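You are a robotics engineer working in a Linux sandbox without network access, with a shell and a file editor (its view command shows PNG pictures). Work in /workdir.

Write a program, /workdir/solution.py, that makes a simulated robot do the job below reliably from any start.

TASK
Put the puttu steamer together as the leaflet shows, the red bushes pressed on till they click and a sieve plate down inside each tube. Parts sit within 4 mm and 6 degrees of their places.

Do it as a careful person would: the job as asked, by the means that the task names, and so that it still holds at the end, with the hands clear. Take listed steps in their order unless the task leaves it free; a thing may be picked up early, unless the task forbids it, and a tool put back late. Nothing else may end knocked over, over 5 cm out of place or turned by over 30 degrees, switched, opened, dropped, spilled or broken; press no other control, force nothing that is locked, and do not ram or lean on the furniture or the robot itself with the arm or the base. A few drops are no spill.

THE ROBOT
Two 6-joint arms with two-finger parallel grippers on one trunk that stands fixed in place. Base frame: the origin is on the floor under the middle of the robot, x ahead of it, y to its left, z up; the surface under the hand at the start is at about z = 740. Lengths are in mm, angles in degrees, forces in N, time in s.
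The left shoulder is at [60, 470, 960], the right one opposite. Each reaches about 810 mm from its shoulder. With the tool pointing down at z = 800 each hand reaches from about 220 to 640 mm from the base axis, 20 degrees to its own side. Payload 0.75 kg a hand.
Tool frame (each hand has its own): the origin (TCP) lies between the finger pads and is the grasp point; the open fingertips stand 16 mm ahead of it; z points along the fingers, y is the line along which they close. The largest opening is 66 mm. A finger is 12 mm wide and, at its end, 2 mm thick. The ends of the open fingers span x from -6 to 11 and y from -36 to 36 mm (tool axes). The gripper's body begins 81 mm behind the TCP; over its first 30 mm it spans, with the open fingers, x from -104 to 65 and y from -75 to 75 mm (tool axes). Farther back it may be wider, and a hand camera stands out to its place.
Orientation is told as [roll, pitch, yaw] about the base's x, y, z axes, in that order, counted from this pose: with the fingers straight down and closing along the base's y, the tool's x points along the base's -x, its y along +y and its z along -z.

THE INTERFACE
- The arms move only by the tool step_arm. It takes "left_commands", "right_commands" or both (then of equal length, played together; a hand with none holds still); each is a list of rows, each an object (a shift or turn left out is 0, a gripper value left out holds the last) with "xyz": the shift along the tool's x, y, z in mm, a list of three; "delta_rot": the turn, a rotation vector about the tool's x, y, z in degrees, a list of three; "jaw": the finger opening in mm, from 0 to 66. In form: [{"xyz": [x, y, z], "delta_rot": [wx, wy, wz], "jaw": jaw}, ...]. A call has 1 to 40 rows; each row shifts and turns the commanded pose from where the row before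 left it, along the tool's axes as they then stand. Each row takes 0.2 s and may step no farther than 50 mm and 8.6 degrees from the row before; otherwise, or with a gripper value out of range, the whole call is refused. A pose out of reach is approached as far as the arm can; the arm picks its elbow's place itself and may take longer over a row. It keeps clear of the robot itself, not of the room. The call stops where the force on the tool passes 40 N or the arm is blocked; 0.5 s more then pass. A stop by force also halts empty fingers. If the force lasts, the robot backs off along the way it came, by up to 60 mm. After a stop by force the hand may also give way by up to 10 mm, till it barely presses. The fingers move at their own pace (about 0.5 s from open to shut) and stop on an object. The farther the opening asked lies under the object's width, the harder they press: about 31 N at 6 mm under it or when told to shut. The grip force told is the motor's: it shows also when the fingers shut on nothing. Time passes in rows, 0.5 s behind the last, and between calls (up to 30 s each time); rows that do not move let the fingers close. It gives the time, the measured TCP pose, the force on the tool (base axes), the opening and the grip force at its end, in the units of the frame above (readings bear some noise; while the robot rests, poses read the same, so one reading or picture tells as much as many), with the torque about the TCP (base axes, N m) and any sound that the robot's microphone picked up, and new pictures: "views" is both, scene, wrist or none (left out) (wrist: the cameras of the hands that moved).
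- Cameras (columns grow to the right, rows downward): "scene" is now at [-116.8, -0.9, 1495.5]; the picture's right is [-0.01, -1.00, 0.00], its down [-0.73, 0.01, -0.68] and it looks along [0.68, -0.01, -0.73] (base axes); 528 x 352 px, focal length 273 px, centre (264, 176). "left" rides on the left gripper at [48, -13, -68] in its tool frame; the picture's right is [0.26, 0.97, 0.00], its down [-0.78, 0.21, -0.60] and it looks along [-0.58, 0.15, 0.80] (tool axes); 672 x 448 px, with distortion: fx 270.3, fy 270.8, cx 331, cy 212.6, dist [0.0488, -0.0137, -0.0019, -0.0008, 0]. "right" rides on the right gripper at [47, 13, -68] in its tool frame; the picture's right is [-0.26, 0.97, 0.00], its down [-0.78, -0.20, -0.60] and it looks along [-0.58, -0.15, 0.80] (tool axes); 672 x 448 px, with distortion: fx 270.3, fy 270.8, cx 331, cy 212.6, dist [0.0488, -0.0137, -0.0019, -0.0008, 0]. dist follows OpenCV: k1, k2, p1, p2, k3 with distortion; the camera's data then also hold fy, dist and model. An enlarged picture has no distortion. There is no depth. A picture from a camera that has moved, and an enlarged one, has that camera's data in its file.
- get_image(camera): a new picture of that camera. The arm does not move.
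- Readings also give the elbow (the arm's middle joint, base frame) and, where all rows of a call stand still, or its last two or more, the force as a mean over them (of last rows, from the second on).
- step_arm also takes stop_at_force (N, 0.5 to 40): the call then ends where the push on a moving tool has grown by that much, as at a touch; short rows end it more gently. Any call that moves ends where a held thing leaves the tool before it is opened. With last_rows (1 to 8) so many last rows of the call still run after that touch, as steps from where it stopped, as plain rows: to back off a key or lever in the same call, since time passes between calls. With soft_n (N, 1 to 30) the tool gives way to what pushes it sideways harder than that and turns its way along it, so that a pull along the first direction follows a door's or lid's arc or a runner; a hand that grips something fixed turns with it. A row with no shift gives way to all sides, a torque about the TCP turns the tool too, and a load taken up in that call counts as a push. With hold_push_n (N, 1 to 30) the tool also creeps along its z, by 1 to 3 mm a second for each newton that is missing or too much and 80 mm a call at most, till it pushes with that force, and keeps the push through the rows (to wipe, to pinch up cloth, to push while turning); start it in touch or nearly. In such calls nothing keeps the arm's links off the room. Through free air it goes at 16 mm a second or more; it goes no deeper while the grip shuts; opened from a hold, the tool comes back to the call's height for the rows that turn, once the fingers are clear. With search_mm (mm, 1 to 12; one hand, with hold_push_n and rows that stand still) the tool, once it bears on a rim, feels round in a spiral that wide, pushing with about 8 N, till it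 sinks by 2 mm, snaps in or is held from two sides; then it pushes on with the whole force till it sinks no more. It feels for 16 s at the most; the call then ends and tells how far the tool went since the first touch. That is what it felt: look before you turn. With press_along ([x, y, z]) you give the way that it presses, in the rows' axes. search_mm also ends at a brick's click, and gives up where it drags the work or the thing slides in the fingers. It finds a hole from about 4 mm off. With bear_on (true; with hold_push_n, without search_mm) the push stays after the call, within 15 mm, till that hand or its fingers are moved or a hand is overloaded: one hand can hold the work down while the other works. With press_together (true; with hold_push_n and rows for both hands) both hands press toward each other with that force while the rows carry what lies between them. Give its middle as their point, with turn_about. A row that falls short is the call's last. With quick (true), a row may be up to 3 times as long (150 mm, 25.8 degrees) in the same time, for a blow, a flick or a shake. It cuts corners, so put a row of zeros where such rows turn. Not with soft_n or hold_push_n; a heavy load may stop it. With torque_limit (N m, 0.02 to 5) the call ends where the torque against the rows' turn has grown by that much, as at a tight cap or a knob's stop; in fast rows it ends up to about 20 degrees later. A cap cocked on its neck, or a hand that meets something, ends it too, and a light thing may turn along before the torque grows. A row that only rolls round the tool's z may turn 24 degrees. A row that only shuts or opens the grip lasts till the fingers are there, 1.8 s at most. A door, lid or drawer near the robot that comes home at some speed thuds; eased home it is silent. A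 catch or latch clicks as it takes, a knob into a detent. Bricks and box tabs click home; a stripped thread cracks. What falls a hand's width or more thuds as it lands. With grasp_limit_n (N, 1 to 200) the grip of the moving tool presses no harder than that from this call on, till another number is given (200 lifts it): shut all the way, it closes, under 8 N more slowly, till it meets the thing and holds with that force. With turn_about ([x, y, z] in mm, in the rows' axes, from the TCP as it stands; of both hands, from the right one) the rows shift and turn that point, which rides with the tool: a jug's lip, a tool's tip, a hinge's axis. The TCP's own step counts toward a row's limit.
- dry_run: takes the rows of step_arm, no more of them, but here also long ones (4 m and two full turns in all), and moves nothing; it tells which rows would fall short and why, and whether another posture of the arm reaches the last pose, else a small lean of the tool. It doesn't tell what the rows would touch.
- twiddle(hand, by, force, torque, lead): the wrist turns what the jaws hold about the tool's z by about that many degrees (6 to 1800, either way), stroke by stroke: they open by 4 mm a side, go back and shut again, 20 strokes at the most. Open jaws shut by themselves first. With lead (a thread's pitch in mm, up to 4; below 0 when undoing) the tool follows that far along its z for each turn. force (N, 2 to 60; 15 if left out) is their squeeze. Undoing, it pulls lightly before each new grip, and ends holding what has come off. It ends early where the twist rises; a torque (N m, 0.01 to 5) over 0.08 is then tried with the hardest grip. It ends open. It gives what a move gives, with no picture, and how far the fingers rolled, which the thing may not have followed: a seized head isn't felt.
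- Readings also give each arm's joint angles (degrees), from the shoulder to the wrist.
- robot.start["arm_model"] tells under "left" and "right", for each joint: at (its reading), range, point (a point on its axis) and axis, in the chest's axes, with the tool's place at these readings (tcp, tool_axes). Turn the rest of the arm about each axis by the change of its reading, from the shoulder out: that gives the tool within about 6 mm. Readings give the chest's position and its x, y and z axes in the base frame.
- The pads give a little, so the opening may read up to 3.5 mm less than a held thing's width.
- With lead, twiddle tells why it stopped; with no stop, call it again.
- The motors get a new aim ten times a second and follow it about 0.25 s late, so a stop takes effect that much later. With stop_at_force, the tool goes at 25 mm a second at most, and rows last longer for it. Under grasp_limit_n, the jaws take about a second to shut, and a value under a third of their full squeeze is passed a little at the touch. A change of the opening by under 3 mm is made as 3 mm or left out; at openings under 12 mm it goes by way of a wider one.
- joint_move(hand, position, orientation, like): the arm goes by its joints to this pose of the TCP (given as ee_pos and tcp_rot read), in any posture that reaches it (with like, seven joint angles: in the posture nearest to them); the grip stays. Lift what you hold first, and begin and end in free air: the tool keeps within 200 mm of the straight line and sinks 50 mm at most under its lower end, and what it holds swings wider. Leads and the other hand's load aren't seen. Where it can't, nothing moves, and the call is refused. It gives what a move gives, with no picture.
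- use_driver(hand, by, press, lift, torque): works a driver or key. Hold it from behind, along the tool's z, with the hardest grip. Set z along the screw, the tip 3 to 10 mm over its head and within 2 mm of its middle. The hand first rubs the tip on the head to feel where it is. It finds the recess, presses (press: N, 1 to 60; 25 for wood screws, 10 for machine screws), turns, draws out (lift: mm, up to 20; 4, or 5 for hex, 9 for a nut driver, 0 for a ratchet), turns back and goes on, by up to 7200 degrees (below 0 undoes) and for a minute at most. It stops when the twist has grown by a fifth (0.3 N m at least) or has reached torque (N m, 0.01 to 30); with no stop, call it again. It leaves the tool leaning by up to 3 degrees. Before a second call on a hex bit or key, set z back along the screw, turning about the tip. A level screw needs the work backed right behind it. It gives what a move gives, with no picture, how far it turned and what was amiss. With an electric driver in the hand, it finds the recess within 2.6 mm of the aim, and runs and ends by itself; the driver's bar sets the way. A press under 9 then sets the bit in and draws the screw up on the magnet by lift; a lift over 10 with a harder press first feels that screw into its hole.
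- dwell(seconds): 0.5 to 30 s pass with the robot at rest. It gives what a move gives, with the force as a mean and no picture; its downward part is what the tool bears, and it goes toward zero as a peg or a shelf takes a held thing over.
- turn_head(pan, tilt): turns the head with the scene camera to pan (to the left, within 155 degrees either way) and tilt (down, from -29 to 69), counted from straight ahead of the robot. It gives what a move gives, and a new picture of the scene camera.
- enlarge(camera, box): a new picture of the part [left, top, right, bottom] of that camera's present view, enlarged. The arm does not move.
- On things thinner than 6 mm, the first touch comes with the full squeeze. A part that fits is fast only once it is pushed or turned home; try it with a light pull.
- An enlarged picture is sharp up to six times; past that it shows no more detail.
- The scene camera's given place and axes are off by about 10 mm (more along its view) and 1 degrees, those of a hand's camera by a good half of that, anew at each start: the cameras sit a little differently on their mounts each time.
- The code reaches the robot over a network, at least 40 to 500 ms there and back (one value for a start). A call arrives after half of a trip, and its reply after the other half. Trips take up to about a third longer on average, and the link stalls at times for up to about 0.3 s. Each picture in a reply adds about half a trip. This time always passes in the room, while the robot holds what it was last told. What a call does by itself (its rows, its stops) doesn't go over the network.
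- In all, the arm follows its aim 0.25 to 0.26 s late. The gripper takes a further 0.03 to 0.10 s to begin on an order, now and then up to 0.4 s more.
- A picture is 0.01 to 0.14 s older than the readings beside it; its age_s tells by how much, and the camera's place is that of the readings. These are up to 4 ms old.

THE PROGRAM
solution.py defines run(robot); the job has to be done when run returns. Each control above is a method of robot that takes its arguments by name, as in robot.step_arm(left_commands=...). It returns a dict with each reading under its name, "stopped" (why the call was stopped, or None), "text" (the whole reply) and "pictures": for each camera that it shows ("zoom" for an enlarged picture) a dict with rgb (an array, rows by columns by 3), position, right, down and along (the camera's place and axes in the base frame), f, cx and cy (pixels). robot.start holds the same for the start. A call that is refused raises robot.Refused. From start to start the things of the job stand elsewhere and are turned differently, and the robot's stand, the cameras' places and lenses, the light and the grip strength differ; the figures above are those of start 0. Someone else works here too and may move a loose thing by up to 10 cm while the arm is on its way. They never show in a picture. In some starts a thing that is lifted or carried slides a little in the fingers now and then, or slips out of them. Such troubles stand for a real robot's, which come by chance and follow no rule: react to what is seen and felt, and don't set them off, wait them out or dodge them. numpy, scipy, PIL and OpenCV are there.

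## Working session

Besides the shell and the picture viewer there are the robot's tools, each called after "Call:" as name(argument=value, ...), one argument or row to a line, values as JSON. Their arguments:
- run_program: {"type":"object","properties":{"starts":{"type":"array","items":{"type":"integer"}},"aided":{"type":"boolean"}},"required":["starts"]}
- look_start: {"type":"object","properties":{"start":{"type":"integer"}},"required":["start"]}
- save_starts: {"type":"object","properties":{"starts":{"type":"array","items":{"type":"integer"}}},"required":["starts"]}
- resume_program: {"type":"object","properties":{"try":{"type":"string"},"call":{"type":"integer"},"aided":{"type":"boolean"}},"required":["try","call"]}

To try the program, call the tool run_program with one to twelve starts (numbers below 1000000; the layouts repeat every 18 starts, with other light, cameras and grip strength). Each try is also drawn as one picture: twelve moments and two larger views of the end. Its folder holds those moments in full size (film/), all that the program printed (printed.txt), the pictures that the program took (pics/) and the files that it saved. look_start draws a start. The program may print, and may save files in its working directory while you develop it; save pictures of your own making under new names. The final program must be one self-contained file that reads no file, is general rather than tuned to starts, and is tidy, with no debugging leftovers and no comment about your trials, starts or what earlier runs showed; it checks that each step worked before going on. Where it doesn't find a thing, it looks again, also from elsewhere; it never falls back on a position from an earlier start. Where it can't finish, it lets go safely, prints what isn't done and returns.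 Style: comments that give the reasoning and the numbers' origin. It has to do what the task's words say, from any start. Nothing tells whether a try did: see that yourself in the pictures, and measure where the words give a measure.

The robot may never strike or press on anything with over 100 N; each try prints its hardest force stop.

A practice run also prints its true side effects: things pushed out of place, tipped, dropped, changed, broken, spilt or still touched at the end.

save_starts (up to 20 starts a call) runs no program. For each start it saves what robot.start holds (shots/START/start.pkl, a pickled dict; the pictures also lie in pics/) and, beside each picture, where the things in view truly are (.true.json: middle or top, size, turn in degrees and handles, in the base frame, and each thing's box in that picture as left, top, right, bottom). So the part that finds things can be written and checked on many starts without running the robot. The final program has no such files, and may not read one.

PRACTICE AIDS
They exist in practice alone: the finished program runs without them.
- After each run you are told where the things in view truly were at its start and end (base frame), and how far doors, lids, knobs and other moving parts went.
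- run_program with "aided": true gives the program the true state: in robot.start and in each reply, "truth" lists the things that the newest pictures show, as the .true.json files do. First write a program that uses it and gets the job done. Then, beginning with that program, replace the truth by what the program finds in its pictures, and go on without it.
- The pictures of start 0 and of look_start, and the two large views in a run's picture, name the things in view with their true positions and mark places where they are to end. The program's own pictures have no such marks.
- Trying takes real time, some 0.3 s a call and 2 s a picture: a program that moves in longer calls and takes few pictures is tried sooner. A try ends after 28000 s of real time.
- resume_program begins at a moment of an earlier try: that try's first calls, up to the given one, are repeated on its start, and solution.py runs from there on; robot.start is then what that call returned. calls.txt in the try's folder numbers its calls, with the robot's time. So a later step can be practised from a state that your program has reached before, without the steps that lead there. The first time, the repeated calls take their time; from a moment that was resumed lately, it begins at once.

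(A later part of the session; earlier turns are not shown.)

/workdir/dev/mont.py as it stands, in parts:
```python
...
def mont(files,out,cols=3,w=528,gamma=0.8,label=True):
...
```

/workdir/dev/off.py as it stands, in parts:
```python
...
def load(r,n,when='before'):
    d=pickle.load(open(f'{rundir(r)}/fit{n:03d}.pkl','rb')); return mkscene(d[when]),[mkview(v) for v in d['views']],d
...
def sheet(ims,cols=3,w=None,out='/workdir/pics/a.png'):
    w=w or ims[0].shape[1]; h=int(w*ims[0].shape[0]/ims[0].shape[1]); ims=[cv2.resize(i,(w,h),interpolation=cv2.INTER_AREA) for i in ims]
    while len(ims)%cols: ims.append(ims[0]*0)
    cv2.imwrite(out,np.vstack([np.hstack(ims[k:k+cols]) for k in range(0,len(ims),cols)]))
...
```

Call:
run_program(
  starts=[200,201,202,203,204,205,206,207],
  aided=false,
)

```text
start 200: the program ran to its end; ended at 1799 s after 1479 calls; force stops 0; side effects: none; picture: runs/040_start200/film.png
truly, at the start (base frame, mm): steamer pot middle [512.0, 129.0, 780.0], turned -90.0 degrees; nozzle lid middle [537.0, 387.0, 762.0], turned -18.0 degrees; puttu tube middle [585.0, -188.0, 803.0], turned 55.0 degrees; sieve plate middle [360.0, 51.0, 797.0], turned 169.0 degrees; vented cap middle [343.0, -70.0, 760.0], turned -115.0 degrees; puttu tube middle [550.0, -85.0, 803.0], turned -90.0 degrees; sieve plate middle [503.0, -8.0, 797.0], turned 74.0 degrees; vented cap middle [460.0, -181.0, 760.0], turned 67.0 degrees; puttu tube middle [418.0, -329.0, 803.0], turned -14.0 degrees; sieve plate middle [560.0, -306.0, 797.0], turned 143.0 degrees; vented cap middle [336.0, -205.0, 760.0], turned -93.0 degrees; rubber bush middle [358.0, 192.0, 747.0], turned 85.0 degrees; rubber bush middle [307.0, 277.0, 747.0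], turned 121.0 degrees; rubber bush middle [298.0, 409.0, 747.0], turned -99.0 degrees
truly, at the end (base frame, mm): steamer pot middle [512.0, 129.0, 780.0], turned -90.0 degrees; nozzle lid middle [511.0, 130.0, 834.0], turned -33.0 degrees; puttu tube middle [536.0, 169.0, 886.0], turned 115.0 degrees; vented cap middle [537.0, 169.0, 960.0], turned -85.0 degrees; puttu tube middle [464.0, 132.0, 886.0], turned -29.0 degrees; vented cap middle [532.0, 89.0, 960.0], turned 172.0 degrees; puttu tube middle [533.0, 88.0, 886.0], turned 3.0 degrees; vented cap middle [463.0, 132.0, 960.0], turned -63.0 degrees
the steamer is put together

start 201: the program ran to its end; ended at 1392 s after 1315 calls; force stops 0; side effects: none; picture: runs/040_start201/film.png
truly, at the start (base frame, mm): steamer pot middle [380.0, 67.0, 780.0], turned 101.0 degrees; nozzle lid middle [430.0, 333.0, 762.0], turned -21.0 degrees; puttu tube middle [617.0, -10.0, 803.0], turned -162.0 degrees; sieve plate middle [453.0, -354.0, 797.0], turned 4.0 degrees; vented cap middle [495.0, -149.0, 760.0], turned -166.0 degrees; puttu tube middle [387.0, -157.0, 803.0], turned -150.0 degrees; sieve plate middle [322.0, -258.0, 797.0], turned -27.0 degrees; vented cap middle [513.0, -263.0, 760.0], turned -19.0 degrees; puttu tube middle [717.0, -130.0, 803.0], turned 32.0 degrees; sieve plate middle [257.0, -379.0, 797.0], turned 4.0 degrees; vented cap middle [343.0, -403.0, 760.0], turned -23.0 degrees; rubber bush middle [272.0, 220.0, 747.0], turned 8.0 degrees; rubber bush middle [273.0, 294.0, 747.0], turned 105.0 degrees; rubber bush middle [236.0, 405.0, 747.0], turned 24.0 degrees; leaflet middle [700.0, 278.0, 873.0], turned -97.0 degrees
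truly, at the end (base frame, mm): steamer pot middle [380.0, 67.0, 780.0], turned 101.0 degrees; nozzle lid middle [379.0, 68.0, 834.0], turned -51.0 degrees; puttu tube middle [387.0, 22.0, 886.0], turned -119.0 degrees; sieve plate middle [416.0, 98.0, 901.0], turned 62.0 degrees; vented cap middle [417.0, 99.0, 960.0], turned -91.0 degrees; puttu tube middle [416.0, 99.0, 886.0], turned -75.0 degrees; sieve plate middle [388.0, 23.0, 901.0], turned -80.0 degrees; vented cap middle [387.0, 21.0, 960.0], turned 72.0 degrees; puttu tube middle [335.0, 85.0, 886.0], turned 31.0 degrees; vented cap middle [334.0, 85.0, 960.0], turned 112.0 degrees
the left arm stopped: stopped in row 1 (left hand): the held thing left the tool; the commanded pose is now the measured one
the steamer is put together

start 202: the program ran to its end; ended at 1244 s after 1163 calls; force stops 0; side effects: none; picture: runs/040_start202/film.png
truly, at the start (base frame, mm): steamer pot middle [348.0, 40.0, 780.0], turned -179.0 degrees; nozzle lid middle [466.0, 278.0, 762.0], turned -71.0 degrees; puttu tube middle [601.0, -253.0, 803.0], turned -70.0 degrees; sieve plate middle [440.0, -106.0, 797.0], turned -160.0 degrees; vented cap middle [321.0, -119.0, 760.0], turned -66.0 degrees; puttu tube middle [692.0, -279.0, 803.0], turned -76.0 degrees; sieve plate middle [332.0, -352.0, 797.0], turned 153.0 degrees; vented cap middle [396.0, -267.0, 760.0], turned 98.0 degrees; puttu tube middle [532.0, -114.0, 803.0], turned -160.0 degrees; sieve plate middle [486.0, -275.0, 797.0], turned 34.0 degrees; vented cap middle [255.0, -228.0, 760.0], turned 170.0 degrees; rubber bush middle [540.0, 13.0, 747.0], turned 80.0 degrees; rubber bush middle [276.0, 348.0, 747.0],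 turned 148.0 degrees; rubber bush middle [444.0, 475.0, 747.0], turned -127.0 degrees
truly, at the end (base frame, mm): steamer pot middle [348.0, 40.0, 780.0], turned -179.0 degrees; nozzle lid middle [347.0, 40.0, 834.0], turned -101.0 degrees; puttu tube middle [332.0, 85.0, 886.0], turned -55.0 degrees; sieve plate middle [394.0, 32.0, 901.0], turned 169.0 degrees; vented cap middle [392.0, 31.0, 960.0], turned -127.0 degrees; puttu tube middle [316.0, 5.0, 886.0], turned -76.0 degrees; sieve plate middle [316.0, 6.0, 901.0], turned 107.0 degrees; vented cap middle [331.0, 85.0, 960.0], turned -173.0 degrees; puttu tube middle [393.0, 31.0, 886.0], turned -130.0 degrees; vented cap middle [316.0, 4.0, 960.0], turned 95.0 degrees; rubber bush middle [316.0, 4.0, 832.0], turned 4.0 degrees; rubber bush middle [332.0, 84.0, 832.0], turned 116.0 degrees; rubber bush middle [393.0, 30.0, 832.0], turned -142.0 degrees
the steamer is put together

start 203: the program ran to its end; ended at 1456 s after 1356 calls; force stops 0; side effects: none; picture: runs/040_start203/film.png
truly, at the start (base frame, mm): steamer pot middle [496.0, 65.0, 780.0], turned -89.0 degrees; nozzle lid middle [560.0, 285.0, 762.0], turned -70.0 degrees; puttu tube middle [632.0, -206.0, 803.0], turned -38.0 degrees; sieve plate middle [477.0, -121.0, 797.0], turned -28.0 degrees; vented cap middle [357.0, -87.0, 760.0], turned 44.0 degrees; puttu tube middle [701.0, -76.0, 803.0], turned 141.0 degrees; sieve plate middle [568.0, -89.0, 797.0], turned 146.0 degrees; vented cap middle [446.0, -250.0, 760.0], turned -98.0 degrees; puttu tube middle [732.0, -334.0, 803.0], turned 103.0 degrees; sieve plate middle [536.0, -331.0, 797.0], turned -167.0 degrees; vented cap middle [494.0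, -454.0, 760.0], turned -17.0 degrees; rubber bush middle [377.0, 244.0, 747.0], turned 22.0 degrees; rubber bush middle [366.0, 381.0, 747.0], turned -50.0 degrees; rubber bush middle [473.0, 446.0, 747.0], turned -141.0 degrees
truly, at the end (base frame, mm): steamer pot middle [496.0, 65.0, 780.0], turned -89.0 degrees; nozzle lid middle [496.0, 64.0, 834.0], turned -117.0 degrees; puttu tube middle [538.0, 43.0, 886.0], turned 36.0 degrees; vented cap middle [538.0, 44.0, 960.0], turned 29.0 degrees; puttu tube middle [456.0, 38.0, 886.0], turned 124.0 degrees; sieve plate middle [456.0, 37.0, 901.0], turned 152.0 degrees; vented cap middle [492.0, 110.0, 960.0], turned -38.0 degrees; puttu tube middle [493.0, 111.0, 886.0], turned 86.0 degrees; vented cap middle [455.0, 39.0, 960.0], turned -32.0 degrees
the steamer is put together

start 204: the program ran to its end; ended at 1683 s after 1250 calls; force stops 0; side effects: none; picture: runs/040_start204/film.png
truly, at the start (base frame, mm): steamer pot middle [394.0, 66.0, 780.0], turned 87.0 degrees; nozzle lid middle [441.0, 320.0, 762.0], turned -168.0 degrees; puttu tube middle [447.0, -94.0, 803.0], turned -127.0 degrees; sieve plate middle [321.0, -391.0, 797.0], turned -88.0 degrees; vented cap middle [433.0, -394.0, 760.0], turned 3.0 degrees; puttu tube middle [638.0, -341.0, 803.0], turned -158.0 degrees; sieve plate middle [599.0, -158.0, 797.0], turned -151.0 degrees; vented cap middle [229.0, -6.0, 760.0], turned 158.0 degrees; puttu tube middle [391.0, -238.0, 803.0], turned 157.0 degrees; sieve plate middle [286.0, -128.0, 797.0], turned 85.0 degrees; vented cap middle [233.0, -242.0, 760.0], turned -151.0 degrees; rubber bush middle [210.0, 173.0, 747.0], turned 138.0 degrees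; rubber bush middle [273.0, 251.0, 747.0], turned 90.0 degrees; rubber bush middle [209.0, 351.0, 747.0], turned 37.0 degrees; leaflet middle [672.0, 270.0, 873.0], turned -95.0 degrees
truly, at the end (base frame, mm): steamer pot middle [394.0, 66.0, 780.0], turned 87.0 degrees; nozzle lid middle [395.0, 65.0, 834.0], turned 162.0 degrees; puttu tube middle [441.0, 75.0, 886.0], turned -83.0 degrees; vented cap middle [381.0, 20.0, 960.0], turned 122.0 degrees; puttu tube middle [381.0, 20.0, 886.0], turned -111.0 degrees; sieve plate middle [382.0, 20.0, 901.0], turned -152.0 degrees; vented cap middle [441.0, 74.0, 960.0], turned -127.0 degrees; puttu tube middle [363.0, 101.0, 886.0], turned 83.0 degrees; vented cap middle [362.0, 101.0, 960.0], turned 135.0 degrees
the steamer is put together

start 205: the program ran to its end; ended at 1992 s after 1285 calls; force stops 0; side effects: none; picture: runs/040_start205/film.png
truly, at the start (base frame, mm): steamer pot middle [370.0, 33.0, 780.0], turned -84.0 degrees; nozzle lid middle [347.0, 251.0, 762.0], turned 90.0 degrees; puttu tube middle [457.0, -132.0, 803.0], turned -94.0 degrees; sieve plate middle [358.0, -358.0, 797.0], turned -68.0 degrees; vented cap middle [226.0, -142.0, 760.0], turned 26.0 degrees; puttu tube middle [455.0, -210.0, 803.0], turned -90.0 degrees; sieve plate middle [651.0, -167.0, 797.0], turned -161.0 degrees; vented cap middle [269.0, -252.0, 760.0], turned -173.0 degrees; puttu tube middle [493.0, -312.0, 803.0], turned -27.0 degrees; sieve plate middle [379.0, -151.0, 797.0], turned -172.0 degrees; vented cap middle [549.0, -149.0, 760.0], turned -106.0 degrees; rubber bush middle [201.0, -1.0, 747.0], turned -31.0 degrees; rubber bush middle [248.0, 425.0, 747.0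], turned -9.0 degrees; rubber bush middle [392.0, 431.0, 747.0], turned 100.0 degrees
truly, at the end (base frame, mm): steamer pot middle [370.0, 33.0, 780.0], turned -84.0 degrees; nozzle lid middle [371.0, 31.0, 834.0], turned 60.0 degrees; puttu tube middle [330.0, 55.0, 886.0], turned -78.0 degrees; sieve plate middle [371.0, -15.0, 901.0], turned 49.0 degrees; vented cap middle [371.0, -15.0, 960.0], turned -49.0 degrees; puttu tube middle [371.0, -15.0, 886.0], turned -89.0 degrees; sieve plate middle [331.0, 56.0, 901.0], turned -133.0 degrees; vented cap middle [330.0, 55.0, 960.0], turned 97.0 degrees; puttu tube middle [412.0, 55.0, 886.0], turned -43.0 degrees; sieve plate middle [413.0, 55.0, 901.0], turned 177.0 degrees; vented cap middle [412.0, 56.0, 960.0], turned -121.0 degrees
the cap is not where it was
the steamer is put together

start 206: the program ran to its end; ended at 1873 s after 1448 calls; force stops 0; side effects: none; picture: runs/040_start206/film.png
truly, at the start (base frame, mm): steamer pot middle [455.0, 150.0, 780.0], turned -96.0 degrees; nozzle lid middle [473.0, 416.0, 762.0], turned -73.0 degrees; puttu tube middle [414.0, -17.0, 803.0], turned 17.0 degrees; sieve plate middle [506.0, -2.0, 797.0], turned -161.0 degrees; vented cap middle [290.0, 9.0, 760.0], turned 114.0 degrees; puttu tube middle [555.0, -91.0, 803.0], turned 7.0 degrees; sieve plate middle [442.0, -113.0, 797.0], turned 162.0 degrees; vented cap middle [332.0, -319.0, 760.0], turned -128.0 degrees; puttu tube middle [449.0, -244.0, 803.0], turned 16.0 degrees; sieve plate middle [695.0, -179.0, 797.0], turned 19.0 degrees; vented cap middle [243.0, -108.0, 760.0], turned 114.0 degrees; rubber bush middle [275.0, 286.0, 747.0], turned -60.0 degrees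; rubber bush middle [238.0, 396.0, 747.0], turned -102.0 degrees; rubber bush middle [372.0, 574.0, 747.0], turned -180.0 degrees; leaflet middle [730.0, 305.0, 873.0], turned -101.0 degrees
truly, at the end (base frame, mm): steamer pot middle [455.0, 150.0, 780.0], turned -96.0 degrees; nozzle lid middle [456.0, 150.0, 834.0], turned -88.0 degrees; puttu tube middle [504.0, 152.0, 886.0], turned 48.0 degrees; vented cap middle [503.0, 153.0, 960.0], turned 144.0 degrees; puttu tube middle [434.0, 109.0, 886.0], turned -9.0 degrees; vented cap middle [431.0, 190.0, 960.0], turned -82.0 degrees; puttu tube middle [431.0, 190.0, 886.0], turned 60.0 degrees; vented cap middle [434.0, 110.0, 960.0], turned 174.0 degrees
the lid is not where it was
the steamer is put together

start 207: the program ran to its end; ended at 1538 s after 1357 calls; force stops 0; side effects: none; picture: runs/040_start207/film.png
truly, at the start (base frame, mm): steamer pot middle [421.0, 200.0, 780.0], turned -168.0 degrees; nozzle lid middle [453.0, 511.0, 762.0], turned 14.0 degrees; puttu tube middle [678.0, 104.0, 803.0], turned 19.0 degrees; sieve plate middle [594.0, 110.0, 797.0], turned 90.0 degrees; vented cap middle [401.0, 2.0, 760.0], turned 174.0 degrees; puttu tube middle [321.0, 5.0, 803.0], turned 94.0 degrees; sieve plate middle [503.0, -16.0, 797.0], turned -18.0 degrees; vented cap middle [497.0, -286.0, 760.0], turned 94.0 degrees; puttu tube middle [456.0, -124.0, 803.0], turned 12.0 degrees; sieve plate middle [262.0, -96.0, 797.0], turned 158.0 degrees; vented cap middle [658.0, -138.0, 760.0], turned 74.0 degrees; rubber bush middle [253.0, 263.0, 747.0], turned 109.0 degrees; rubber bush middle [270.0, 111.0, 747.0], turned -101.0 degrees; rubber bush middle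 [242.0, 541.0, 747.0], turned -23.0 degrees
truly, at the end (base frame, mm): steamer pot middle [421.0, 200.0, 780.0], turned -168.0 degrees; nozzle lid middle [420.0, 200.0, 834.0], turned 20.0 degrees; puttu tube middle [390.0, 163.0, 886.0], turned 65.0 degrees; vented cap middle [467.0, 191.0, 960.0], turned -156.0 degrees; puttu tube middle [466.0, 191.0, 886.0], turned 123.0 degrees; sieve plate middle [390.0, 162.0, 901.0], turned -19.0 degrees; vented cap middle [404.0, 244.0, 960.0], turned -164.0 degrees; puttu tube middle [405.0, 244.0, 886.0], turned 88.0 degrees; vented cap middle [389.0, 163.0, 960.0], turned 74.0 degrees
the left arm stopped: stopped in row 6 (left hand): the held thing left the tool; the commanded pose is now the measured one
the cap is not where it was
the steamer is put together
```

```bash
cd /workdir; ls runs/040_start200 | head; ls runs/040_start200/film; ls runs/040_start200/pics | wc -l; head -5 runs/040_start200/calls.txt | cut -c1-300; grep -c -i -E "snap|click" runs/040_start20*/calls.txt; cat dev/mont.py
```

```text
calls.txt
film
film.png
pics
printed.txt
solution.py
00_0s.png
01_41s.png
02_103s.png
03_166s.png
04_255s.png
05_389s.png
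06_626s.png
07_786s.png
08_970s.png
09_1197s.png
10_1472s.png
11_1799s.png
416
1 1.3 s turn_head
2 2.4 s joint_move
3 5.6 s step_arm
4 6.5 s joint_move
5 11.1 s step_arm
runs/040_start200/calls.txt:0
runs/040_start201/calls.txt:0
runs/040_start202/calls.txt:0
runs/040_start203/calls.txt:0
runs/040_start204/calls.txt:0
runs/040_start205/calls.txt:0
runs/040_start206/calls.txt:0
runs/040_start207/calls.txt:0
import cv2,sys,glob,numpy as np
def mont(files,out,cols=3,w=528,gamma=0.8,label=True):
    ims=[]
    for f in files:
        i=cv2.imread(f) if isinstance(f,str) else f
        i=cv2.resize(i,(w,w*2//3),interpolation=cv2.INTER_AREA); i=(255*(i/255.)**gamma).astype(np.uint8)
        if label and isinstance(f,str): cv2.putText(i,f.split('/')[-1][:-4],(3,14),0,0.45,(0,255,255),1)
        ims.append(i)
    while len(ims)%cols: ims.append(ims[0]*0)
    cv2.imwrite(out,np.vstack([np.hstack(ims[k:k+cols]) for k in range(0,len(ims),cols)]))
if __name__=='__main__':
    mont(sys.argv[3:],'/workdir/pics/a.png',int(sys.argv[1]),int(sys.argv[2]))
```

View /workdir/runs/040_start200/film.png

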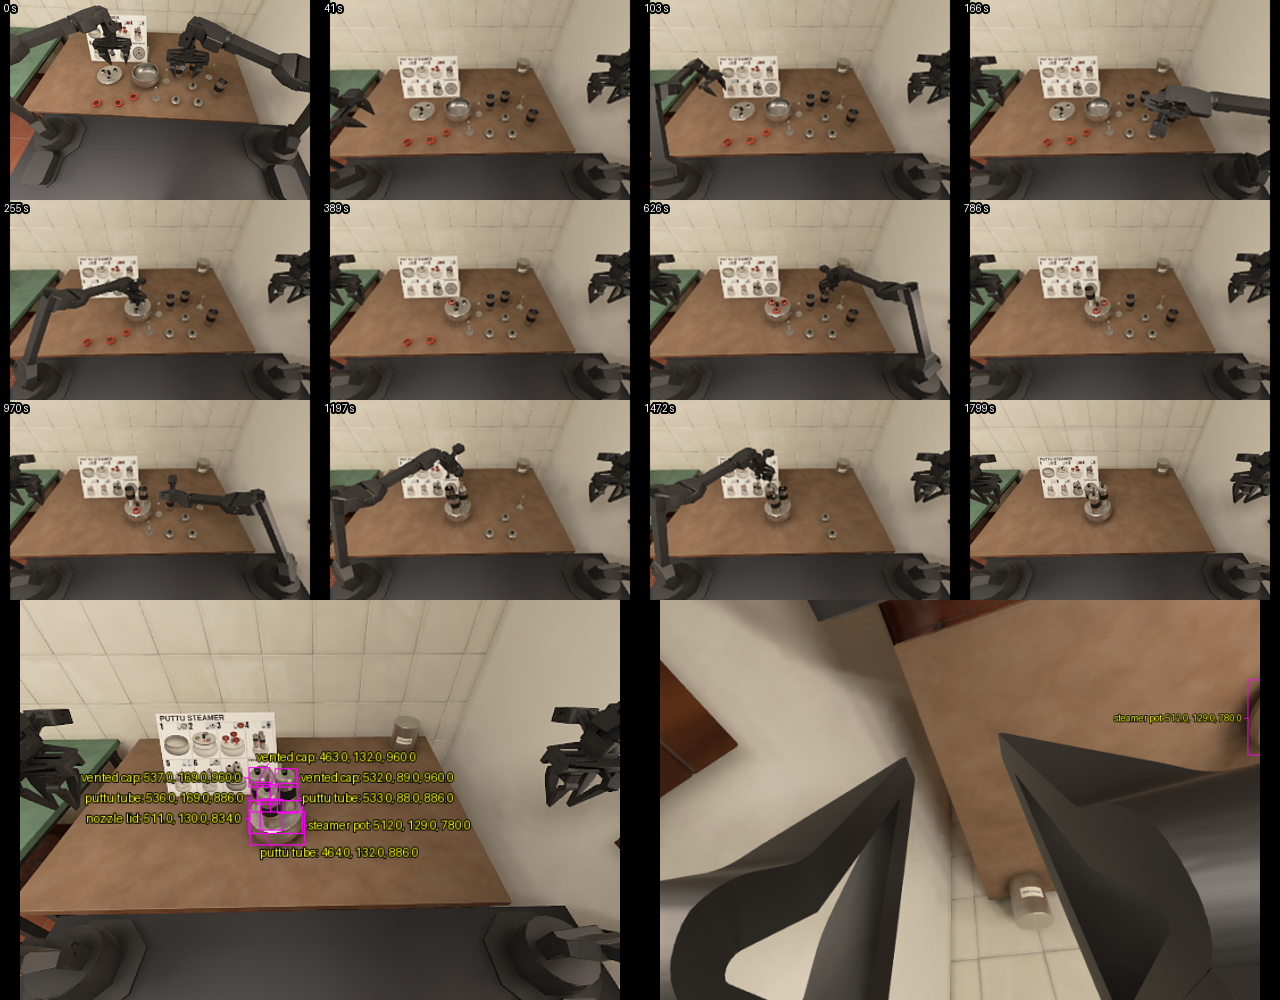

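```bash
cd /workdir && ls runs/040_start200/pics | sed -n '1,12p;380,416p' | tr '\n' ' '; for s in 0 1 2 3 4 5 6 7; do ls runs/040_start20$s/pics/*.png | wc -l; done; cat runs/040_start200/pics/$(ls runs/040_start200/pics | grep json | tail -1)
```

```text
000_left.json 000_left.png 000_right.json 000_right.png 000_scene.json 000_scene.png 001_scene.json 001_scene.png 009_scene.json 009_scene.png 011_zoom.json 011_zoom.png 821_right.png 840_right.json 840_right.png 841_zoom.json 841_zoom.png 845_right.json 845_right.png 846_zoom.json 846_zoom.png 877_right.json 877_right.png 878_zoom.json 878_zoom.png 884_left.json 884_left.png 885_zoom.json 885_zoom.png 898_left.json 898_left.png 913_left.json 913_left.png 914_zoom.json 914_zoom.png 919_left.json 919_left.png 920_zoom.json 920_zoom.png 969_left.json 969_left.png 970_zoom.json 970_zoom.png 977_left.json 977_left.png 978_zoom.json 978_zoom.png 991_left.json 991_left.png 208
193
163
190
175
193
211
206
{"position": [418.9, -6.6, 904.4], "right": [0.0595, 0.9907, -0.1226], "down": [0.3134, 0.0981, 0.9445], "along": [0.9478, -0.0946, -0.3047], "f": 270.3, "cx": 331.0, "cy": 212.6, "fy": 270.8, "dist": [0.0488, -0.0137, -0.0019, -0.0008, 0], "model": "radial", "age_s": 0.018}
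```

```bash
cd /workdir && cat > dev/chk.py <<'E'
# last head close-ups of a run -> one sheet
import sys,glob,re,cv2,numpy as np
sys.path.insert(0,'/workdir/dev')
from mont import mont
d=sys.argv[1]; n=int(sys.argv[2]) if len(sys.argv)>2 else 24; step=int(sys.argv[3]) if len(sys.argv)>3 else 1
f=sorted(glob.glob(d+'/pics/*_zoom.png'),key=lambda p:int(p.split('/')[-1].split('_')[0]))
mont(f[::-1][::step][:n][::-1],'/workdir/pics/a.png',6,260)
E
python3 dev/chk.py runs/040_start200 30 2
```

```text
(no output)
```

View /workdir/pics/a.png

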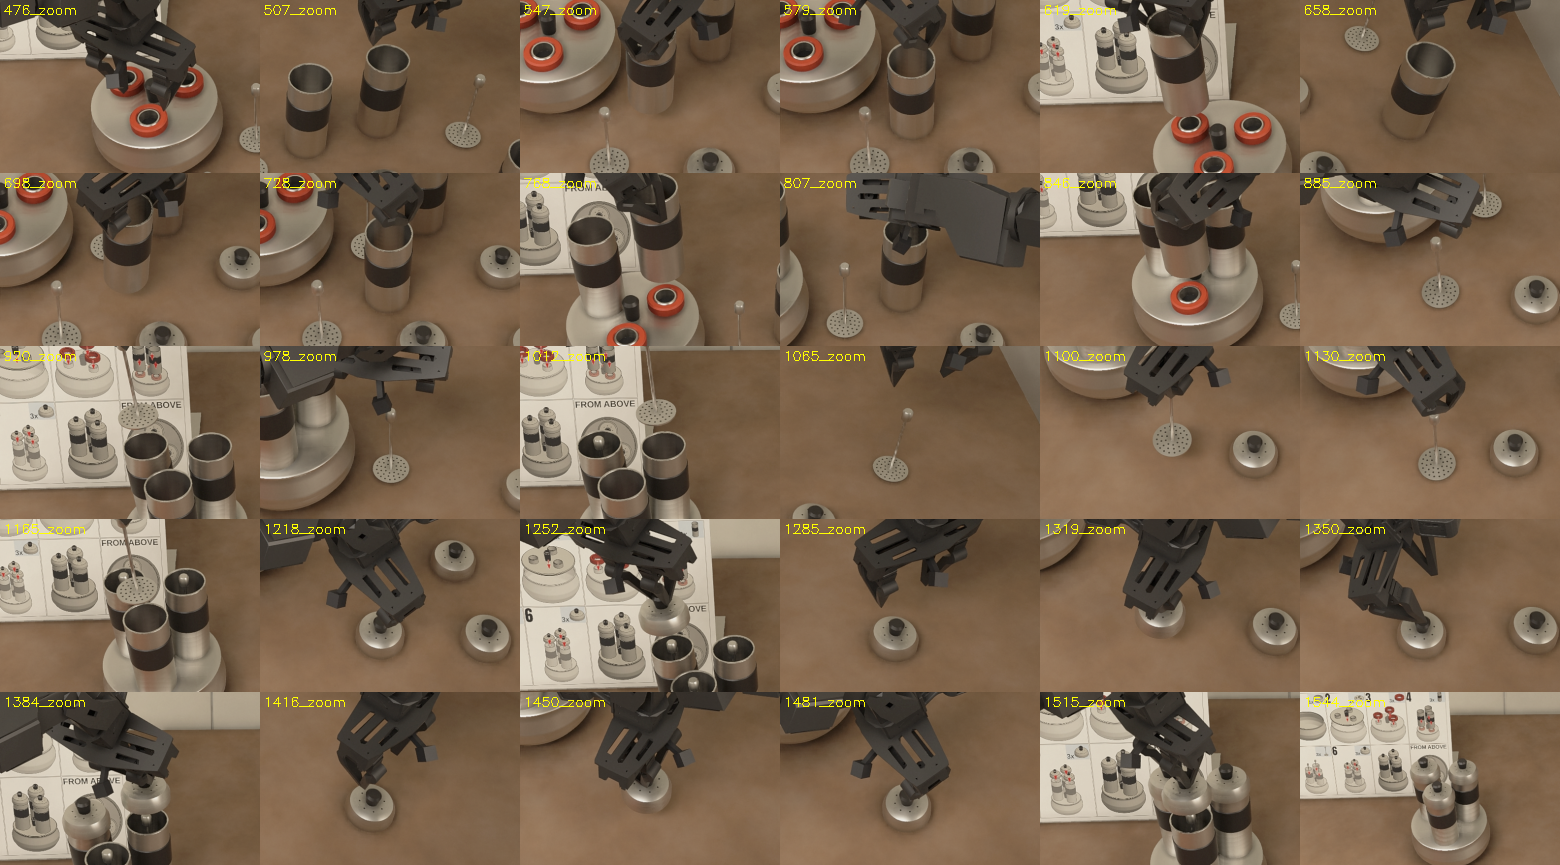

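```bash
cd /workdir && cat runs/040_start200/pics/1544_zoom.json; cat > dev/chk2.py <<'E'
# per run: head close-ups of the steamer (bushes; sieves; end) -> one sheet. args: run:x:y ...
import sys,glob,json,cv2,numpy as np
sys.path.insert(0,'/workdir/dev')
from mont import mont
out=[]
for a in sys.argv[1:]:
    d,x,y=a.split(':'); x=float(x); y=float(y)
    near=[]
    for p in sorted(glob.glob('/workdir/runs/'+d+'/pics/*_zoom.png'),key=lambda p:int(p.split('/')[-1].split('_')[0])):
        j=json.load(open(p[:-3]+'json'))
        def px(z):
            v=np.array([x,y,z])-j['position']; c=np.array([v@j['right'],v@j['down'],v@j['along']])
            return c[:2]/c[2]*j['f']+(j['cx'],j['cy'])
        im=cv2.imread(p); h,w=im.shape[:2]
        lo,hi=px(830),px(945)
        red=((im[...,2]>1.9*im[...,1].astype(float))&(im[...,2]>120)).mean()*(1638/j['f'])**2
        near.append((p,abs(hi[0]-w/2)<w*.22 and 0<hi[1]<h, abs(lo[0]-w/2)<w*.3 and .1*h<lo[1]<.9*h, red))
    b=max([n for n in near[14:] if n[2]],key=lambda n:n[3])[0]
    tops=[n[0] for n in near if n[1]]
    row=[b]+tops[-8:-1:1][:4]+[tops[-1]]
    for k,p in enumerate(row):
        i=cv2.imread(p); cv2.putText(i,d[-3:]+' '+p.split('/')[-1][:-9],(3,26),0,0.9,(0,255,255),2); out.append(i)
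mont(out,'/workdir/pics/a.png',6,270,label=False)
E
python3 dev/chk2.py 040_start201:380:67 040_start202:348:40 040_start203:496:65 040_start204:394:66 040_start205:370:33 040_start206:455:150 040_start207:421:200
```

```text
{"position": [-115.0, -0.2, 1498.3], "right": [-0.0015, -1.0, 0.0], "down": [-0.7073, 0.0011, -0.7069], "along": [0.7069, -0.0011, -0.7073], "f": 811.7, "cx": 433.0, "cy": 228.5, "age_s": 0.03}
```

View /workdir/pics/a.png

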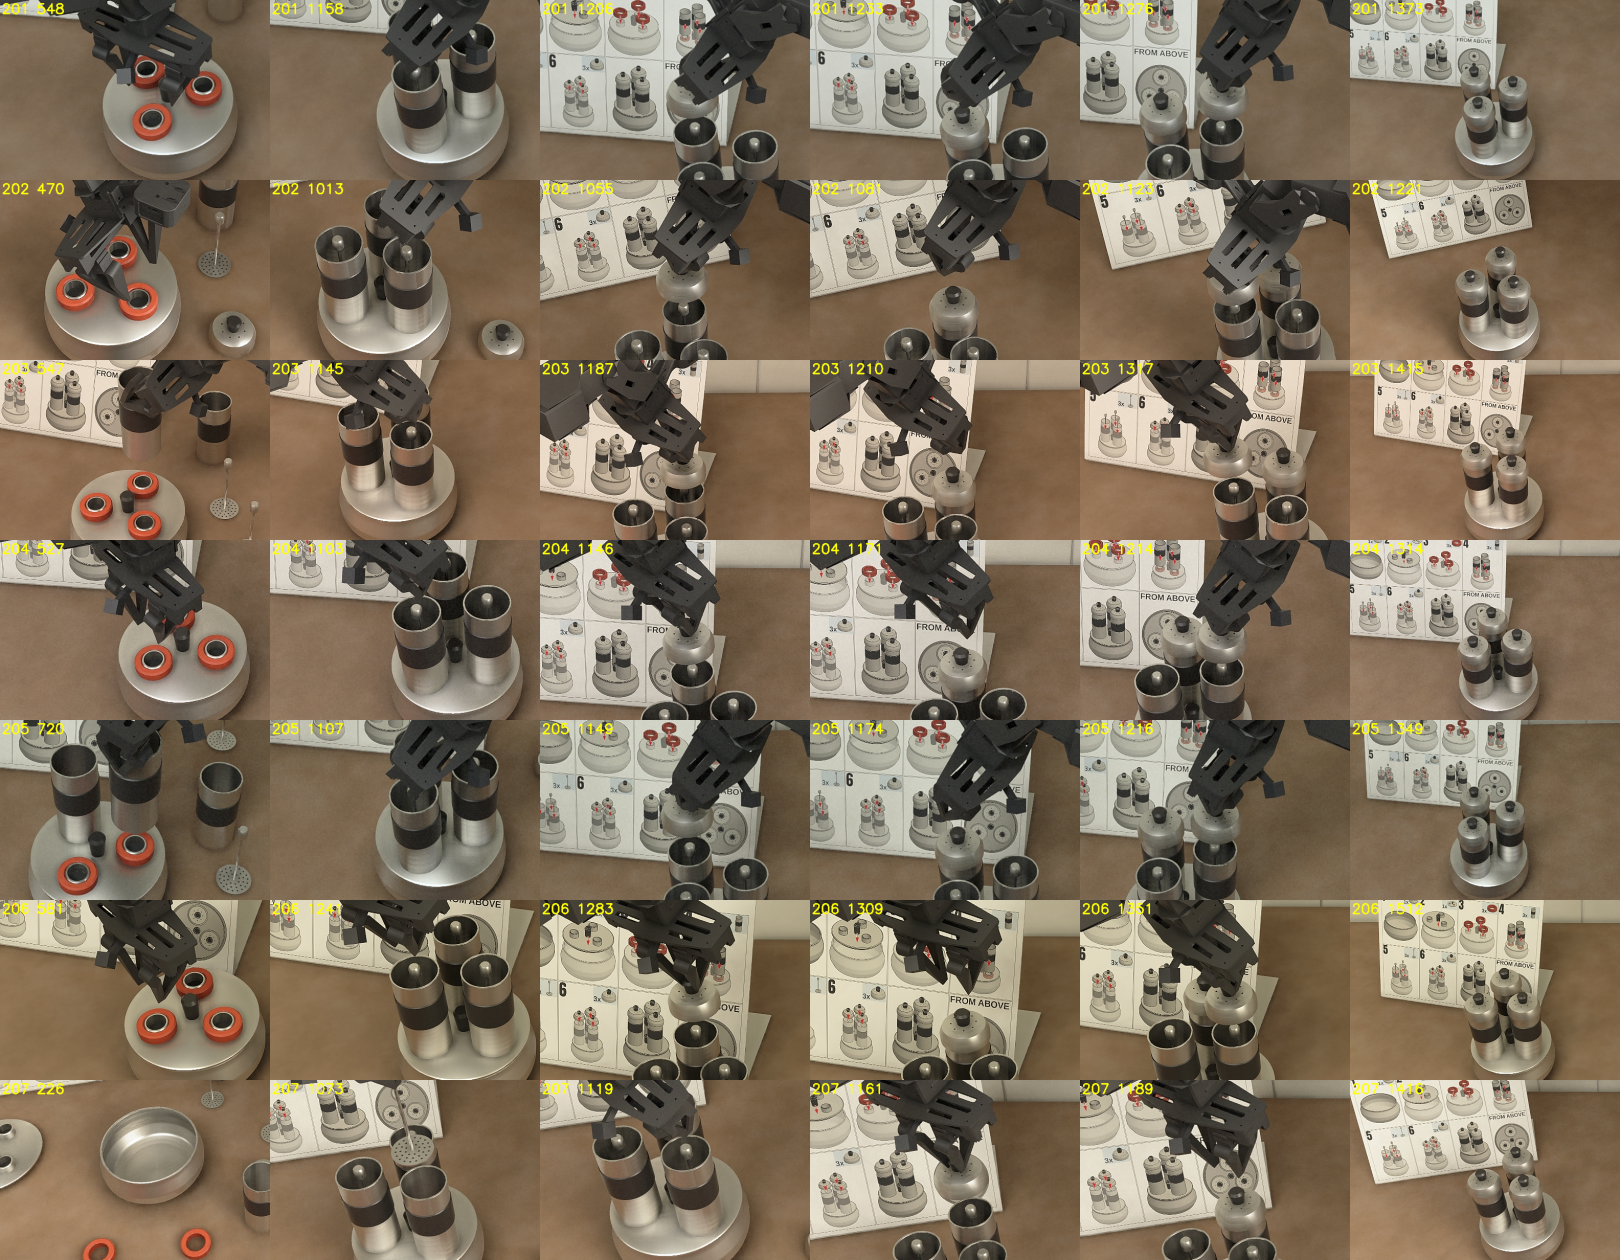

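Call:
run_program(
  starts=[208,209,210,211,212,213,214,215],
  aided=false,
)

```text
start 208: the program ran to its end; ended at 1296 s after 1227 calls; force stops 0; side effects: none; picture: runs/041_start208/film.png
truly, at the start (base frame, mm): steamer pot middle [406.0, 12.0, 780.0], turned -92.0 degrees; nozzle lid middle [494.0, 268.0, 762.0], turned -123.0 degrees; puttu tube middle [495.0, -195.0, 803.0], turned -76.0 degrees; sieve plate middle [559.0, -43.0, 797.0], turned -125.0 degrees; vented cap middle [450.0, -460.0, 760.0], turned -36.0 degrees; puttu tube middle [300.0, -367.0, 803.0], turned -15.0 degrees; sieve plate middle [282.0, -248.0, 797.0], turned -42.0 degrees; vented cap middle [685.0, -75.0, 760.0], turned 55.0 degrees; puttu tube middle [493.0, -283.0, 803.0], turned 72.0 degrees; sieve plate middle [381.0, -311.0, 797.0], turned 92.0 degrees; vented cap middle [410.0, -156.0, 760.0], turned -90.0 degrees; rubber bush middle [257.0, 115.0, 747.0], turned 159.0 degrees; rubber bush middle [311.0, 219.0, 747.0], turned 174.0 degrees; rubber bush middle [306.0, 373.0, 747.0], turned -98.0 degrees; leaflet middle [749.0, 213.0, 873.0], turned -95.0 degrees
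truly, at the end (base frame, mm): steamer pot middle [406.0, 12.0, 780.0], turned -92.0 degrees; nozzle lid middle [406.0, 11.0, 834.0], turned -138.0 degrees; puttu tube middle [421.0, 56.0, 886.0], turned -61.0 degrees; sieve plate middle [439.0, -23.0, 901.0], turned -154.0 degrees; vented cap middle [421.0, 57.0, 960.0], turned 84.0 degrees; puttu tube middle [361.0, 1.0, 886.0], turned 90.0 degrees; vented cap middle [360.0, 0.0, 960.0], turned 24.0 degrees; puttu tube middle [438.0, -23.0, 886.0], turned 72.0 degrees; sieve plate middle [422.0, 57.0, 901.0], turned 152.0 degrees; vented cap middle [438.0, -23.0, 960.0], turned -136.0 degrees
the steamer is put together

start 209: the program ran to its end; ended at 1393 s after 1225 calls; force stops 0; side effects: none; picture: runs/041_start209/film.png
truly, at the start (base frame, mm): steamer pot middle [365.0, 48.0, 780.0], turned -88.0 degrees; nozzle lid middle [498.0, 338.0, 762.0], turned 3.0 degrees; puttu tube middle [361.0, -147.0, 803.0], turned 58.0 degrees; sieve plate middle [402.0, -242.0, 797.0], turned 1.0 degrees; vented cap middle [249.0, -165.0, 760.0], turned -9.0 degrees; puttu tube middle [659.0, -289.0, 803.0], turned 112.0 degrees; sieve plate middle [515.0, -31.0, 797.0], turned 147.0 degrees; vented cap middle [517.0, -392.0, 760.0], turned -126.0 degrees; puttu tube middle [220.0, -289.0, 803.0], turned -56.0 degrees; sieve plate middle [220.0, -61.0, 797.0], turned -127.0 degrees; vented cap middle [561.0, -253.0, 760.0], turned 46.0 degrees; rubber bush middle [351.0, 302.0, 747.0], turned 172.0 degrees; rubber bush middle [306.0, 208.0, 747.0], turned 82.0 degrees; rubber bush middle [220.0, 332.0, 747.0], turned 78.0 degrees; leaflet middle [730.0, 110.0, 873.0], turned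 -93.0 degrees
truly, at the end (base frame, mm): steamer pot middle [365.0, 48.0, 780.0], turned -88.0 degrees; nozzle lid middle [366.0, 47.0, 834.0], turned -42.0 degrees; puttu tube middle [380.0, 2.0, 886.0], turned 72.0 degrees; sieve plate middle [320.0, 58.0, 901.0], turned -30.0 degrees; vented cap middle [397.0, 82.0, 960.0], turned 21.0 degrees; puttu tube middle [397.0, 82.0, 886.0], turned -173.0 degrees; sieve plate middle [380.0, 3.0, 901.0], turned 146.0 degrees; vented cap middle [319.0, 57.0, 960.0], turned -21.0 degrees; puttu tube middle [319.0, 57.0, 886.0], turned 169.0 degrees; vented cap middle [380.0, 3.0, 960.0], turned 106.0 degrees
the steamer is put together

start 210: the program ran to its end; ended at 1708 s after 1296 calls; force stops 0; side effects: none; picture: runs/041_start210/film.png
truly, at the start (base frame, mm): steamer pot middle [450.0, 28.0, 780.0], turned -83.0 degrees; nozzle lid middle [477.0, 270.0, 762.0], turned 80.0 degrees; puttu tube middle [627.0, -152.0, 803.0], turned 161.0 degrees; sieve plate middle [450.0, -132.0, 797.0], turned -121.0 degrees; vented cap middle [292.0, -399.0, 760.0], turned 169.0 degrees; puttu tube middle [277.0, 14.0, 803.0], turned -143.0 degrees; sieve plate middle [624.0, -281.0, 797.0], turned -178.0 degrees; vented cap middle [263.0, -145.0, 760.0], turned -146.0 degrees; puttu tube middle [389.0, -483.0, 803.0], turned 129.0 degrees; sieve plate middle [423.0, -261.0, 797.0], turned 134.0 degrees; vented cap middle [594.0, -363.0, 760.0], turned -84.0 degrees; rubber bush middle [235.0, 112.0, 747.0], turned -94.0 degrees; rubber bush middle [331.0, 212.0, 747.0], turned -72.0 degrees; rubber bush middle [286.0, 380.0, 747.0], turned -177.0 degrees; leaflet middle [718.0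, 186.0, 873.0], turned -86.0 degrees
truly, at the end (base frame, mm): steamer pot middle [450.0, 28.0, 780.0], turned -84.0 degrees; nozzle lid middle [450.0, 28.0, 834.0], turned 34.0 degrees; puttu tube middle [430.0, -15.0, 886.0], turned 176.0 degrees; vented cap middle [423.0, 67.0, 960.0], turned 109.0 degrees; puttu tube middle [497.0, 31.0, 886.0], turned -82.0 degrees; vented cap middle [498.0, 30.0, 960.0], turned -86.0 degrees; puttu tube middle [423.0, 66.0, 886.0], turned -82.0 degrees; vented cap middle [430.0, -15.0, 960.0], turned -9.0 degrees
the steamer is put together

start 211: the program ran to its end; ended at 1418 s after 1372 calls; force stops 0; side effects: none; picture: runs/041_start211/film.png
truly, at the start (base frame, mm): steamer pot middle [444.0, 135.0, 780.0], turned -77.0 degrees; nozzle lid middle [449.0, 430.0, 762.0], turned -159.0 degrees; puttu tube middle [464.0, -130.0, 803.0], turned -93.0 degrees; sieve plate middle [388.0, -41.0, 797.0], turned 89.0 degrees; vented cap middle [249.0, 107.0, 760.0], turned -104.0 degrees; puttu tube middle [402.0, -223.0, 803.0], turned -50.0 degrees; sieve plate middle [295.0, -57.0, 797.0], turned -170.0 degrees; vented cap middle [247.0, -146.0, 760.0], turned 64.0 degrees; puttu tube middle [502.0, -252.0, 803.0], turned 169.0 degrees; sieve plate middle [677.0, -329.0, 797.0], turned -63.0 degrees; vented cap middle [479.0, -359.0, 760.0], turned -126.0 degrees; rubber bush middle [288.0, 203.0, 747.0], turned 160.0 degrees; rubber bush middle [259.0, 288.0, 747.0], turned -118.0 degrees; rubber bush middle [249.0, 437.0, 747.0], turned -102.0 degrees; leaflet middle [731.0, 338.0, 873.0], turned -78.0 degrees
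truly, at the end (base frame, mm): steamer pot middle [444.0, 135.0, 780.0], turned -77.0 degrees; nozzle lid middle [445.0, 135.0, 834.0], turned 155.0 degrees; puttu tube middle [492.0, 139.0, 886.0], turned -18.0 degrees; vented cap middle [492.0, 139.0, 960.0], turned -14.0 degrees; puttu tube middle [418.0, 173.0, 886.0], turned -6.0 degrees; vented cap middle [424.0, 91.0, 960.0], turned 81.0 degrees; puttu tube middle [424.0, 92.0, 886.0], turned 139.0 degrees; vented cap middle [417.0, 172.0, 960.0], turned -67.0 degrees
the cap is not where it was
the steamer is put together

start 212: the program ran to its end; ended at 1882 s after 1445 calls; force stops 0; side effects: none; picture: runs/041_start212/film.png
truly, at the start (base frame, mm): steamer pot middle [422.0, 132.0, 780.0], turned -97.0 degrees; nozzle lid middle [454.0, 456.0, 762.0], turned -52.0 degrees; puttu tube middle [613.0, -40.0, 803.0], turned -48.0 degrees; sieve plate middle [576.0, 135.0, 797.0], turned -72.0 degrees; vented cap middle [252.0, 21.0, 760.0], turned -100.0 degrees; puttu tube middle [499.0, -74.0, 803.0], turned -35.0 degrees; sieve plate middle [304.0, -158.0, 797.0], turned -173.0 degrees; vented cap middle [427.0, -374.0, 760.0], turned 5.0 degrees; puttu tube middle [599.0, -265.0, 803.0], turned -148.0 degrees; sieve plate middle [412.0, -160.0, 797.0], turned -77.0 degrees; vented cap middle [268.0, -283.0, 760.0], turned 18.0 degrees; rubber bush middle [387.0, -69.0, 747.0], turned 159.0 degrees; rubber bush middle [289.0, 331.0, 747.0], turned -95.0 degrees; rubber bush middle [268.0, 434.0, 747.0], turned 113.0 degrees
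truly, at the end (base frame, mm): steamer pot middle [422.0, 132.0, 780.0], turned -97.0 degrees; nozzle lid middle [422.0, 132.0, 834.0], turned -99.0 degrees; puttu tube middle [392.0, 96.0, 886.0], turned -33.0 degrees; vented cap middle [468.0, 125.0, 960.0], turned -10.0 degrees; puttu tube middle [469.0, 124.0, 886.0], turned 24.0 degrees; vented cap middle [405.0, 175.0, 960.0], turned 95.0 degrees; puttu tube middle [405.0, 175.0, 886.0], turned -86.0 degrees; sieve plate middle [393.0, 96.0, 901.0], turned -47.0 degrees; vented cap middle [391.0, 96.0, 960.0], turned -58.0 degrees
the steamer is put together

start 213: the program ran to its end; ended at 701 s after 433 calls; force stops 0; side effects: none; picture: runs/041_start213/film.png
truly, at the start (base frame, mm): steamer pot middle [450.0, 82.0, 780.0], turned 5.0 degrees; nozzle lid middle [433.0, 335.0, 762.0], turned -165.0 degrees; puttu tube middle [634.0, -301.0, 803.0], turned 34.0 degrees; sieve plate middle [383.0, -119.0, 797.0], turned -60.0 degrees; vented cap middle [255.0, 168.0, 760.0], turned 170.0 degrees; puttu tube middle [525.0, -113.0, 803.0], turned 113.0 degrees; sieve plate middle [396.0, -323.0, 797.0], turned 80.0 degrees; vented cap middle [274.0, -158.0, 760.0], turned 157.0 degrees; puttu tube middle [534.0, -250.0, 803.0], turned -39.0 degrees; sieve plate middle [395.0, -209.0, 797.0], turned -47.0 degrees; vented cap middle [300.0, -315.0, 760.0], turned -175.0 degrees; rubber bush middle [244.0, 46.0, 747.0], turned -11.0 degrees; rubber bush middle [242.0, 334.0, 747.0], turned -94.0 degrees; rubber bush middle [267.0, 409.0, 747.0], turned 69.0 degrees; leaflet middle [761.0, 209.0, 873.0], turned -80.0 degrees
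truly, at the end (base frame, mm): steamer pot middle [450.0, 82.0, 780.0], turned 5.0 degrees; nozzle lid middle [449.0, 82.0, 834.0], turned 165.0 degrees; puttu tube middle [634.0, -301.0, 803.0], turned 34.0 degrees; sieve plate middle [383.0, -119.0, 797.0], turned -60.0 degrees; vented cap middle [255.0, 168.0, 760.0], turned 170.0 degrees; puttu tube middle [525.0, -113.0, 803.0], turned 113.0 degrees; sieve plate middle [396.0, -323.0, 797.0], turned 80.0 degrees; vented cap middle [274.0, -158.0, 760.0], turned 157.0 degrees; puttu tube middle [534.0, -250.0, 803.0], turned -39.0 degrees; sieve plate middle [395.0, -209.0, 797.0], turned -47.0 degrees; vented cap middle [300.0, -315.0, 760.0], turned -175.0 degrees; rubber bush middle [200.0, -86.0, 764.0], turned 35.0 degrees; rubber bush middle [242.0, 334.0, 747.0], turned -94.0 degrees; rubber bush middle [267.0, 409.0, 747.0], turned 69.0 degrees
the bush is not where it was
the left arm stopped: stopped in row 13 (left hand): the held thing left the tool; the commanded pose is now the measured one
a bush is not found
not in place: bush (3 of 3), tube (3 of 3), cap (3 of 3), sieve (3 of 3)

start 214: the program ran to its end; ended at 1669 s after 1565 calls; force stops 0; side effects: none; picture: runs/041_start214/film.png
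truly, at the start (base frame, mm): steamer pot middle [499.0, 77.0, 780.0], turned -88.0 degrees; nozzle lid middle [542.0, 323.0, 762.0], turned -108.0 degrees; puttu tube middle [536.0, -117.0, 803.0], turned -77.0 degrees; sieve plate middle [538.0, -314.0, 797.0], turned 76.0 degrees; vented cap middle [317.0, -21.0, 760.0], turned 174.0 degrees; puttu tube middle [431.0, -226.0, 803.0], turned 87.0 degrees; sieve plate middle [349.0, -293.0, 797.0], turned 99.0 degrees; vented cap middle [412.0, -102.0, 760.0], turned -71.0 degrees; puttu tube middle [548.0, -232.0, 803.0], turned -67.0 degrees; sieve plate middle [693.0, -274.0, 797.0], turned 66.0 degrees; vented cap middle [296.0, -400.0, 760.0], turned 179.0 degrees; rubber bush middle [338.0, 87.0, 747.0], turned -93.0 degrees; rubber bush middle [413.0, 498.0, 747.0], turned 47.0 degrees; rubber bush middle [367.0, 353.0, 747.0], turned -41.0 degrees
truly, at the end (base frame, mm): steamer pot middle [499.0, 77.0, 780.0], turned -88.0 degrees; nozzle lid middle [498.0, 76.0, 834.0], turned -152.0 degrees; puttu tube middle [524.0, 116.0, 886.0], turned -61.0 degrees; vented cap middle [520.0, 36.0, 960.0], turned 147.0 degrees; puttu tube middle [520.0, 35.0, 886.0], turned 162.0 degrees; sieve plate middle [521.0, 36.0, 901.0], turned 145.0 degrees; vented cap middle [523.0, 115.0, 960.0], turned -26.0 degrees; puttu tube middle [452.0, 78.0, 886.0], turned -22.0 degrees; vented cap middle [451.0, 79.0, 960.0], turned 115.0 degrees
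the left arm stopped: stopped in row 7 (left hand): the held thing left the tool; the commanded pose is now the measured one
the steamer is put together

start 215: the program ran to its end; ended at 1749 s after 1237 calls; force stops 0; side effects: none; picture: runs/041_start215/film.png
truly, at the start (base frame, mm): steamer pot middle [361.0, 139.0, 780.0], turned 168.0 degrees; nozzle lid middle [476.0, 422.0, 762.0], turned -76.0 degrees; puttu tube middle [567.0, 147.0, 803.0], turned 108.0 degrees; sieve plate middle [562.0, 66.0, 797.0], turned -174.0 degrees; vented cap middle [261.0, -19.0, 760.0], turned -83.0 degrees; puttu tube middle [578.0, -168.0, 803.0], turned -53.0 degrees; sieve plate middle [393.0, -144.0, 797.0], turned -148.0 degrees; vented cap middle [368.0, -38.0, 760.0], turned -64.0 degrees; puttu tube middle [460.0, -323.0, 803.0], turned 177.0 degrees; sieve plate middle [524.0, -15.0, 797.0], turned -147.0 degrees; vented cap middle [281.0, -154.0, 760.0], turned -59.0 degrees; rubber bush middle [285.0, 320.0, 747.0], turned -74.0 degrees; rubber bush middle [283.0, 421.0, 747.0], turned -35.0 degrees; rubber bush middle [397.0, 595.0, 747.0], turned -23.0 degrees
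truly, at the end (base frame, mm): steamer pot middle [361.0, 139.0, 780.0], turned 168.0 degrees; nozzle lid middle [361.0, 139.0, 834.0], turned -121.0 degrees; puttu tube middle [400.0, 115.0, 886.0], turned 94.0 degrees; vented cap middle [361.0, 185.0, 960.0], turned -38.0 degrees; puttu tube middle [319.0, 116.0, 886.0], turned -54.0 degrees; vented cap middle [400.0, 115.0, 960.0], turned -109.0 degrees; puttu tube middle [361.0, 186.0, 886.0], turned 164.0 degrees; vented cap middle [319.0, 115.0, 960.0], turned -60.0 degrees
the left arm stopped: out of reach
the steamer is put together
```

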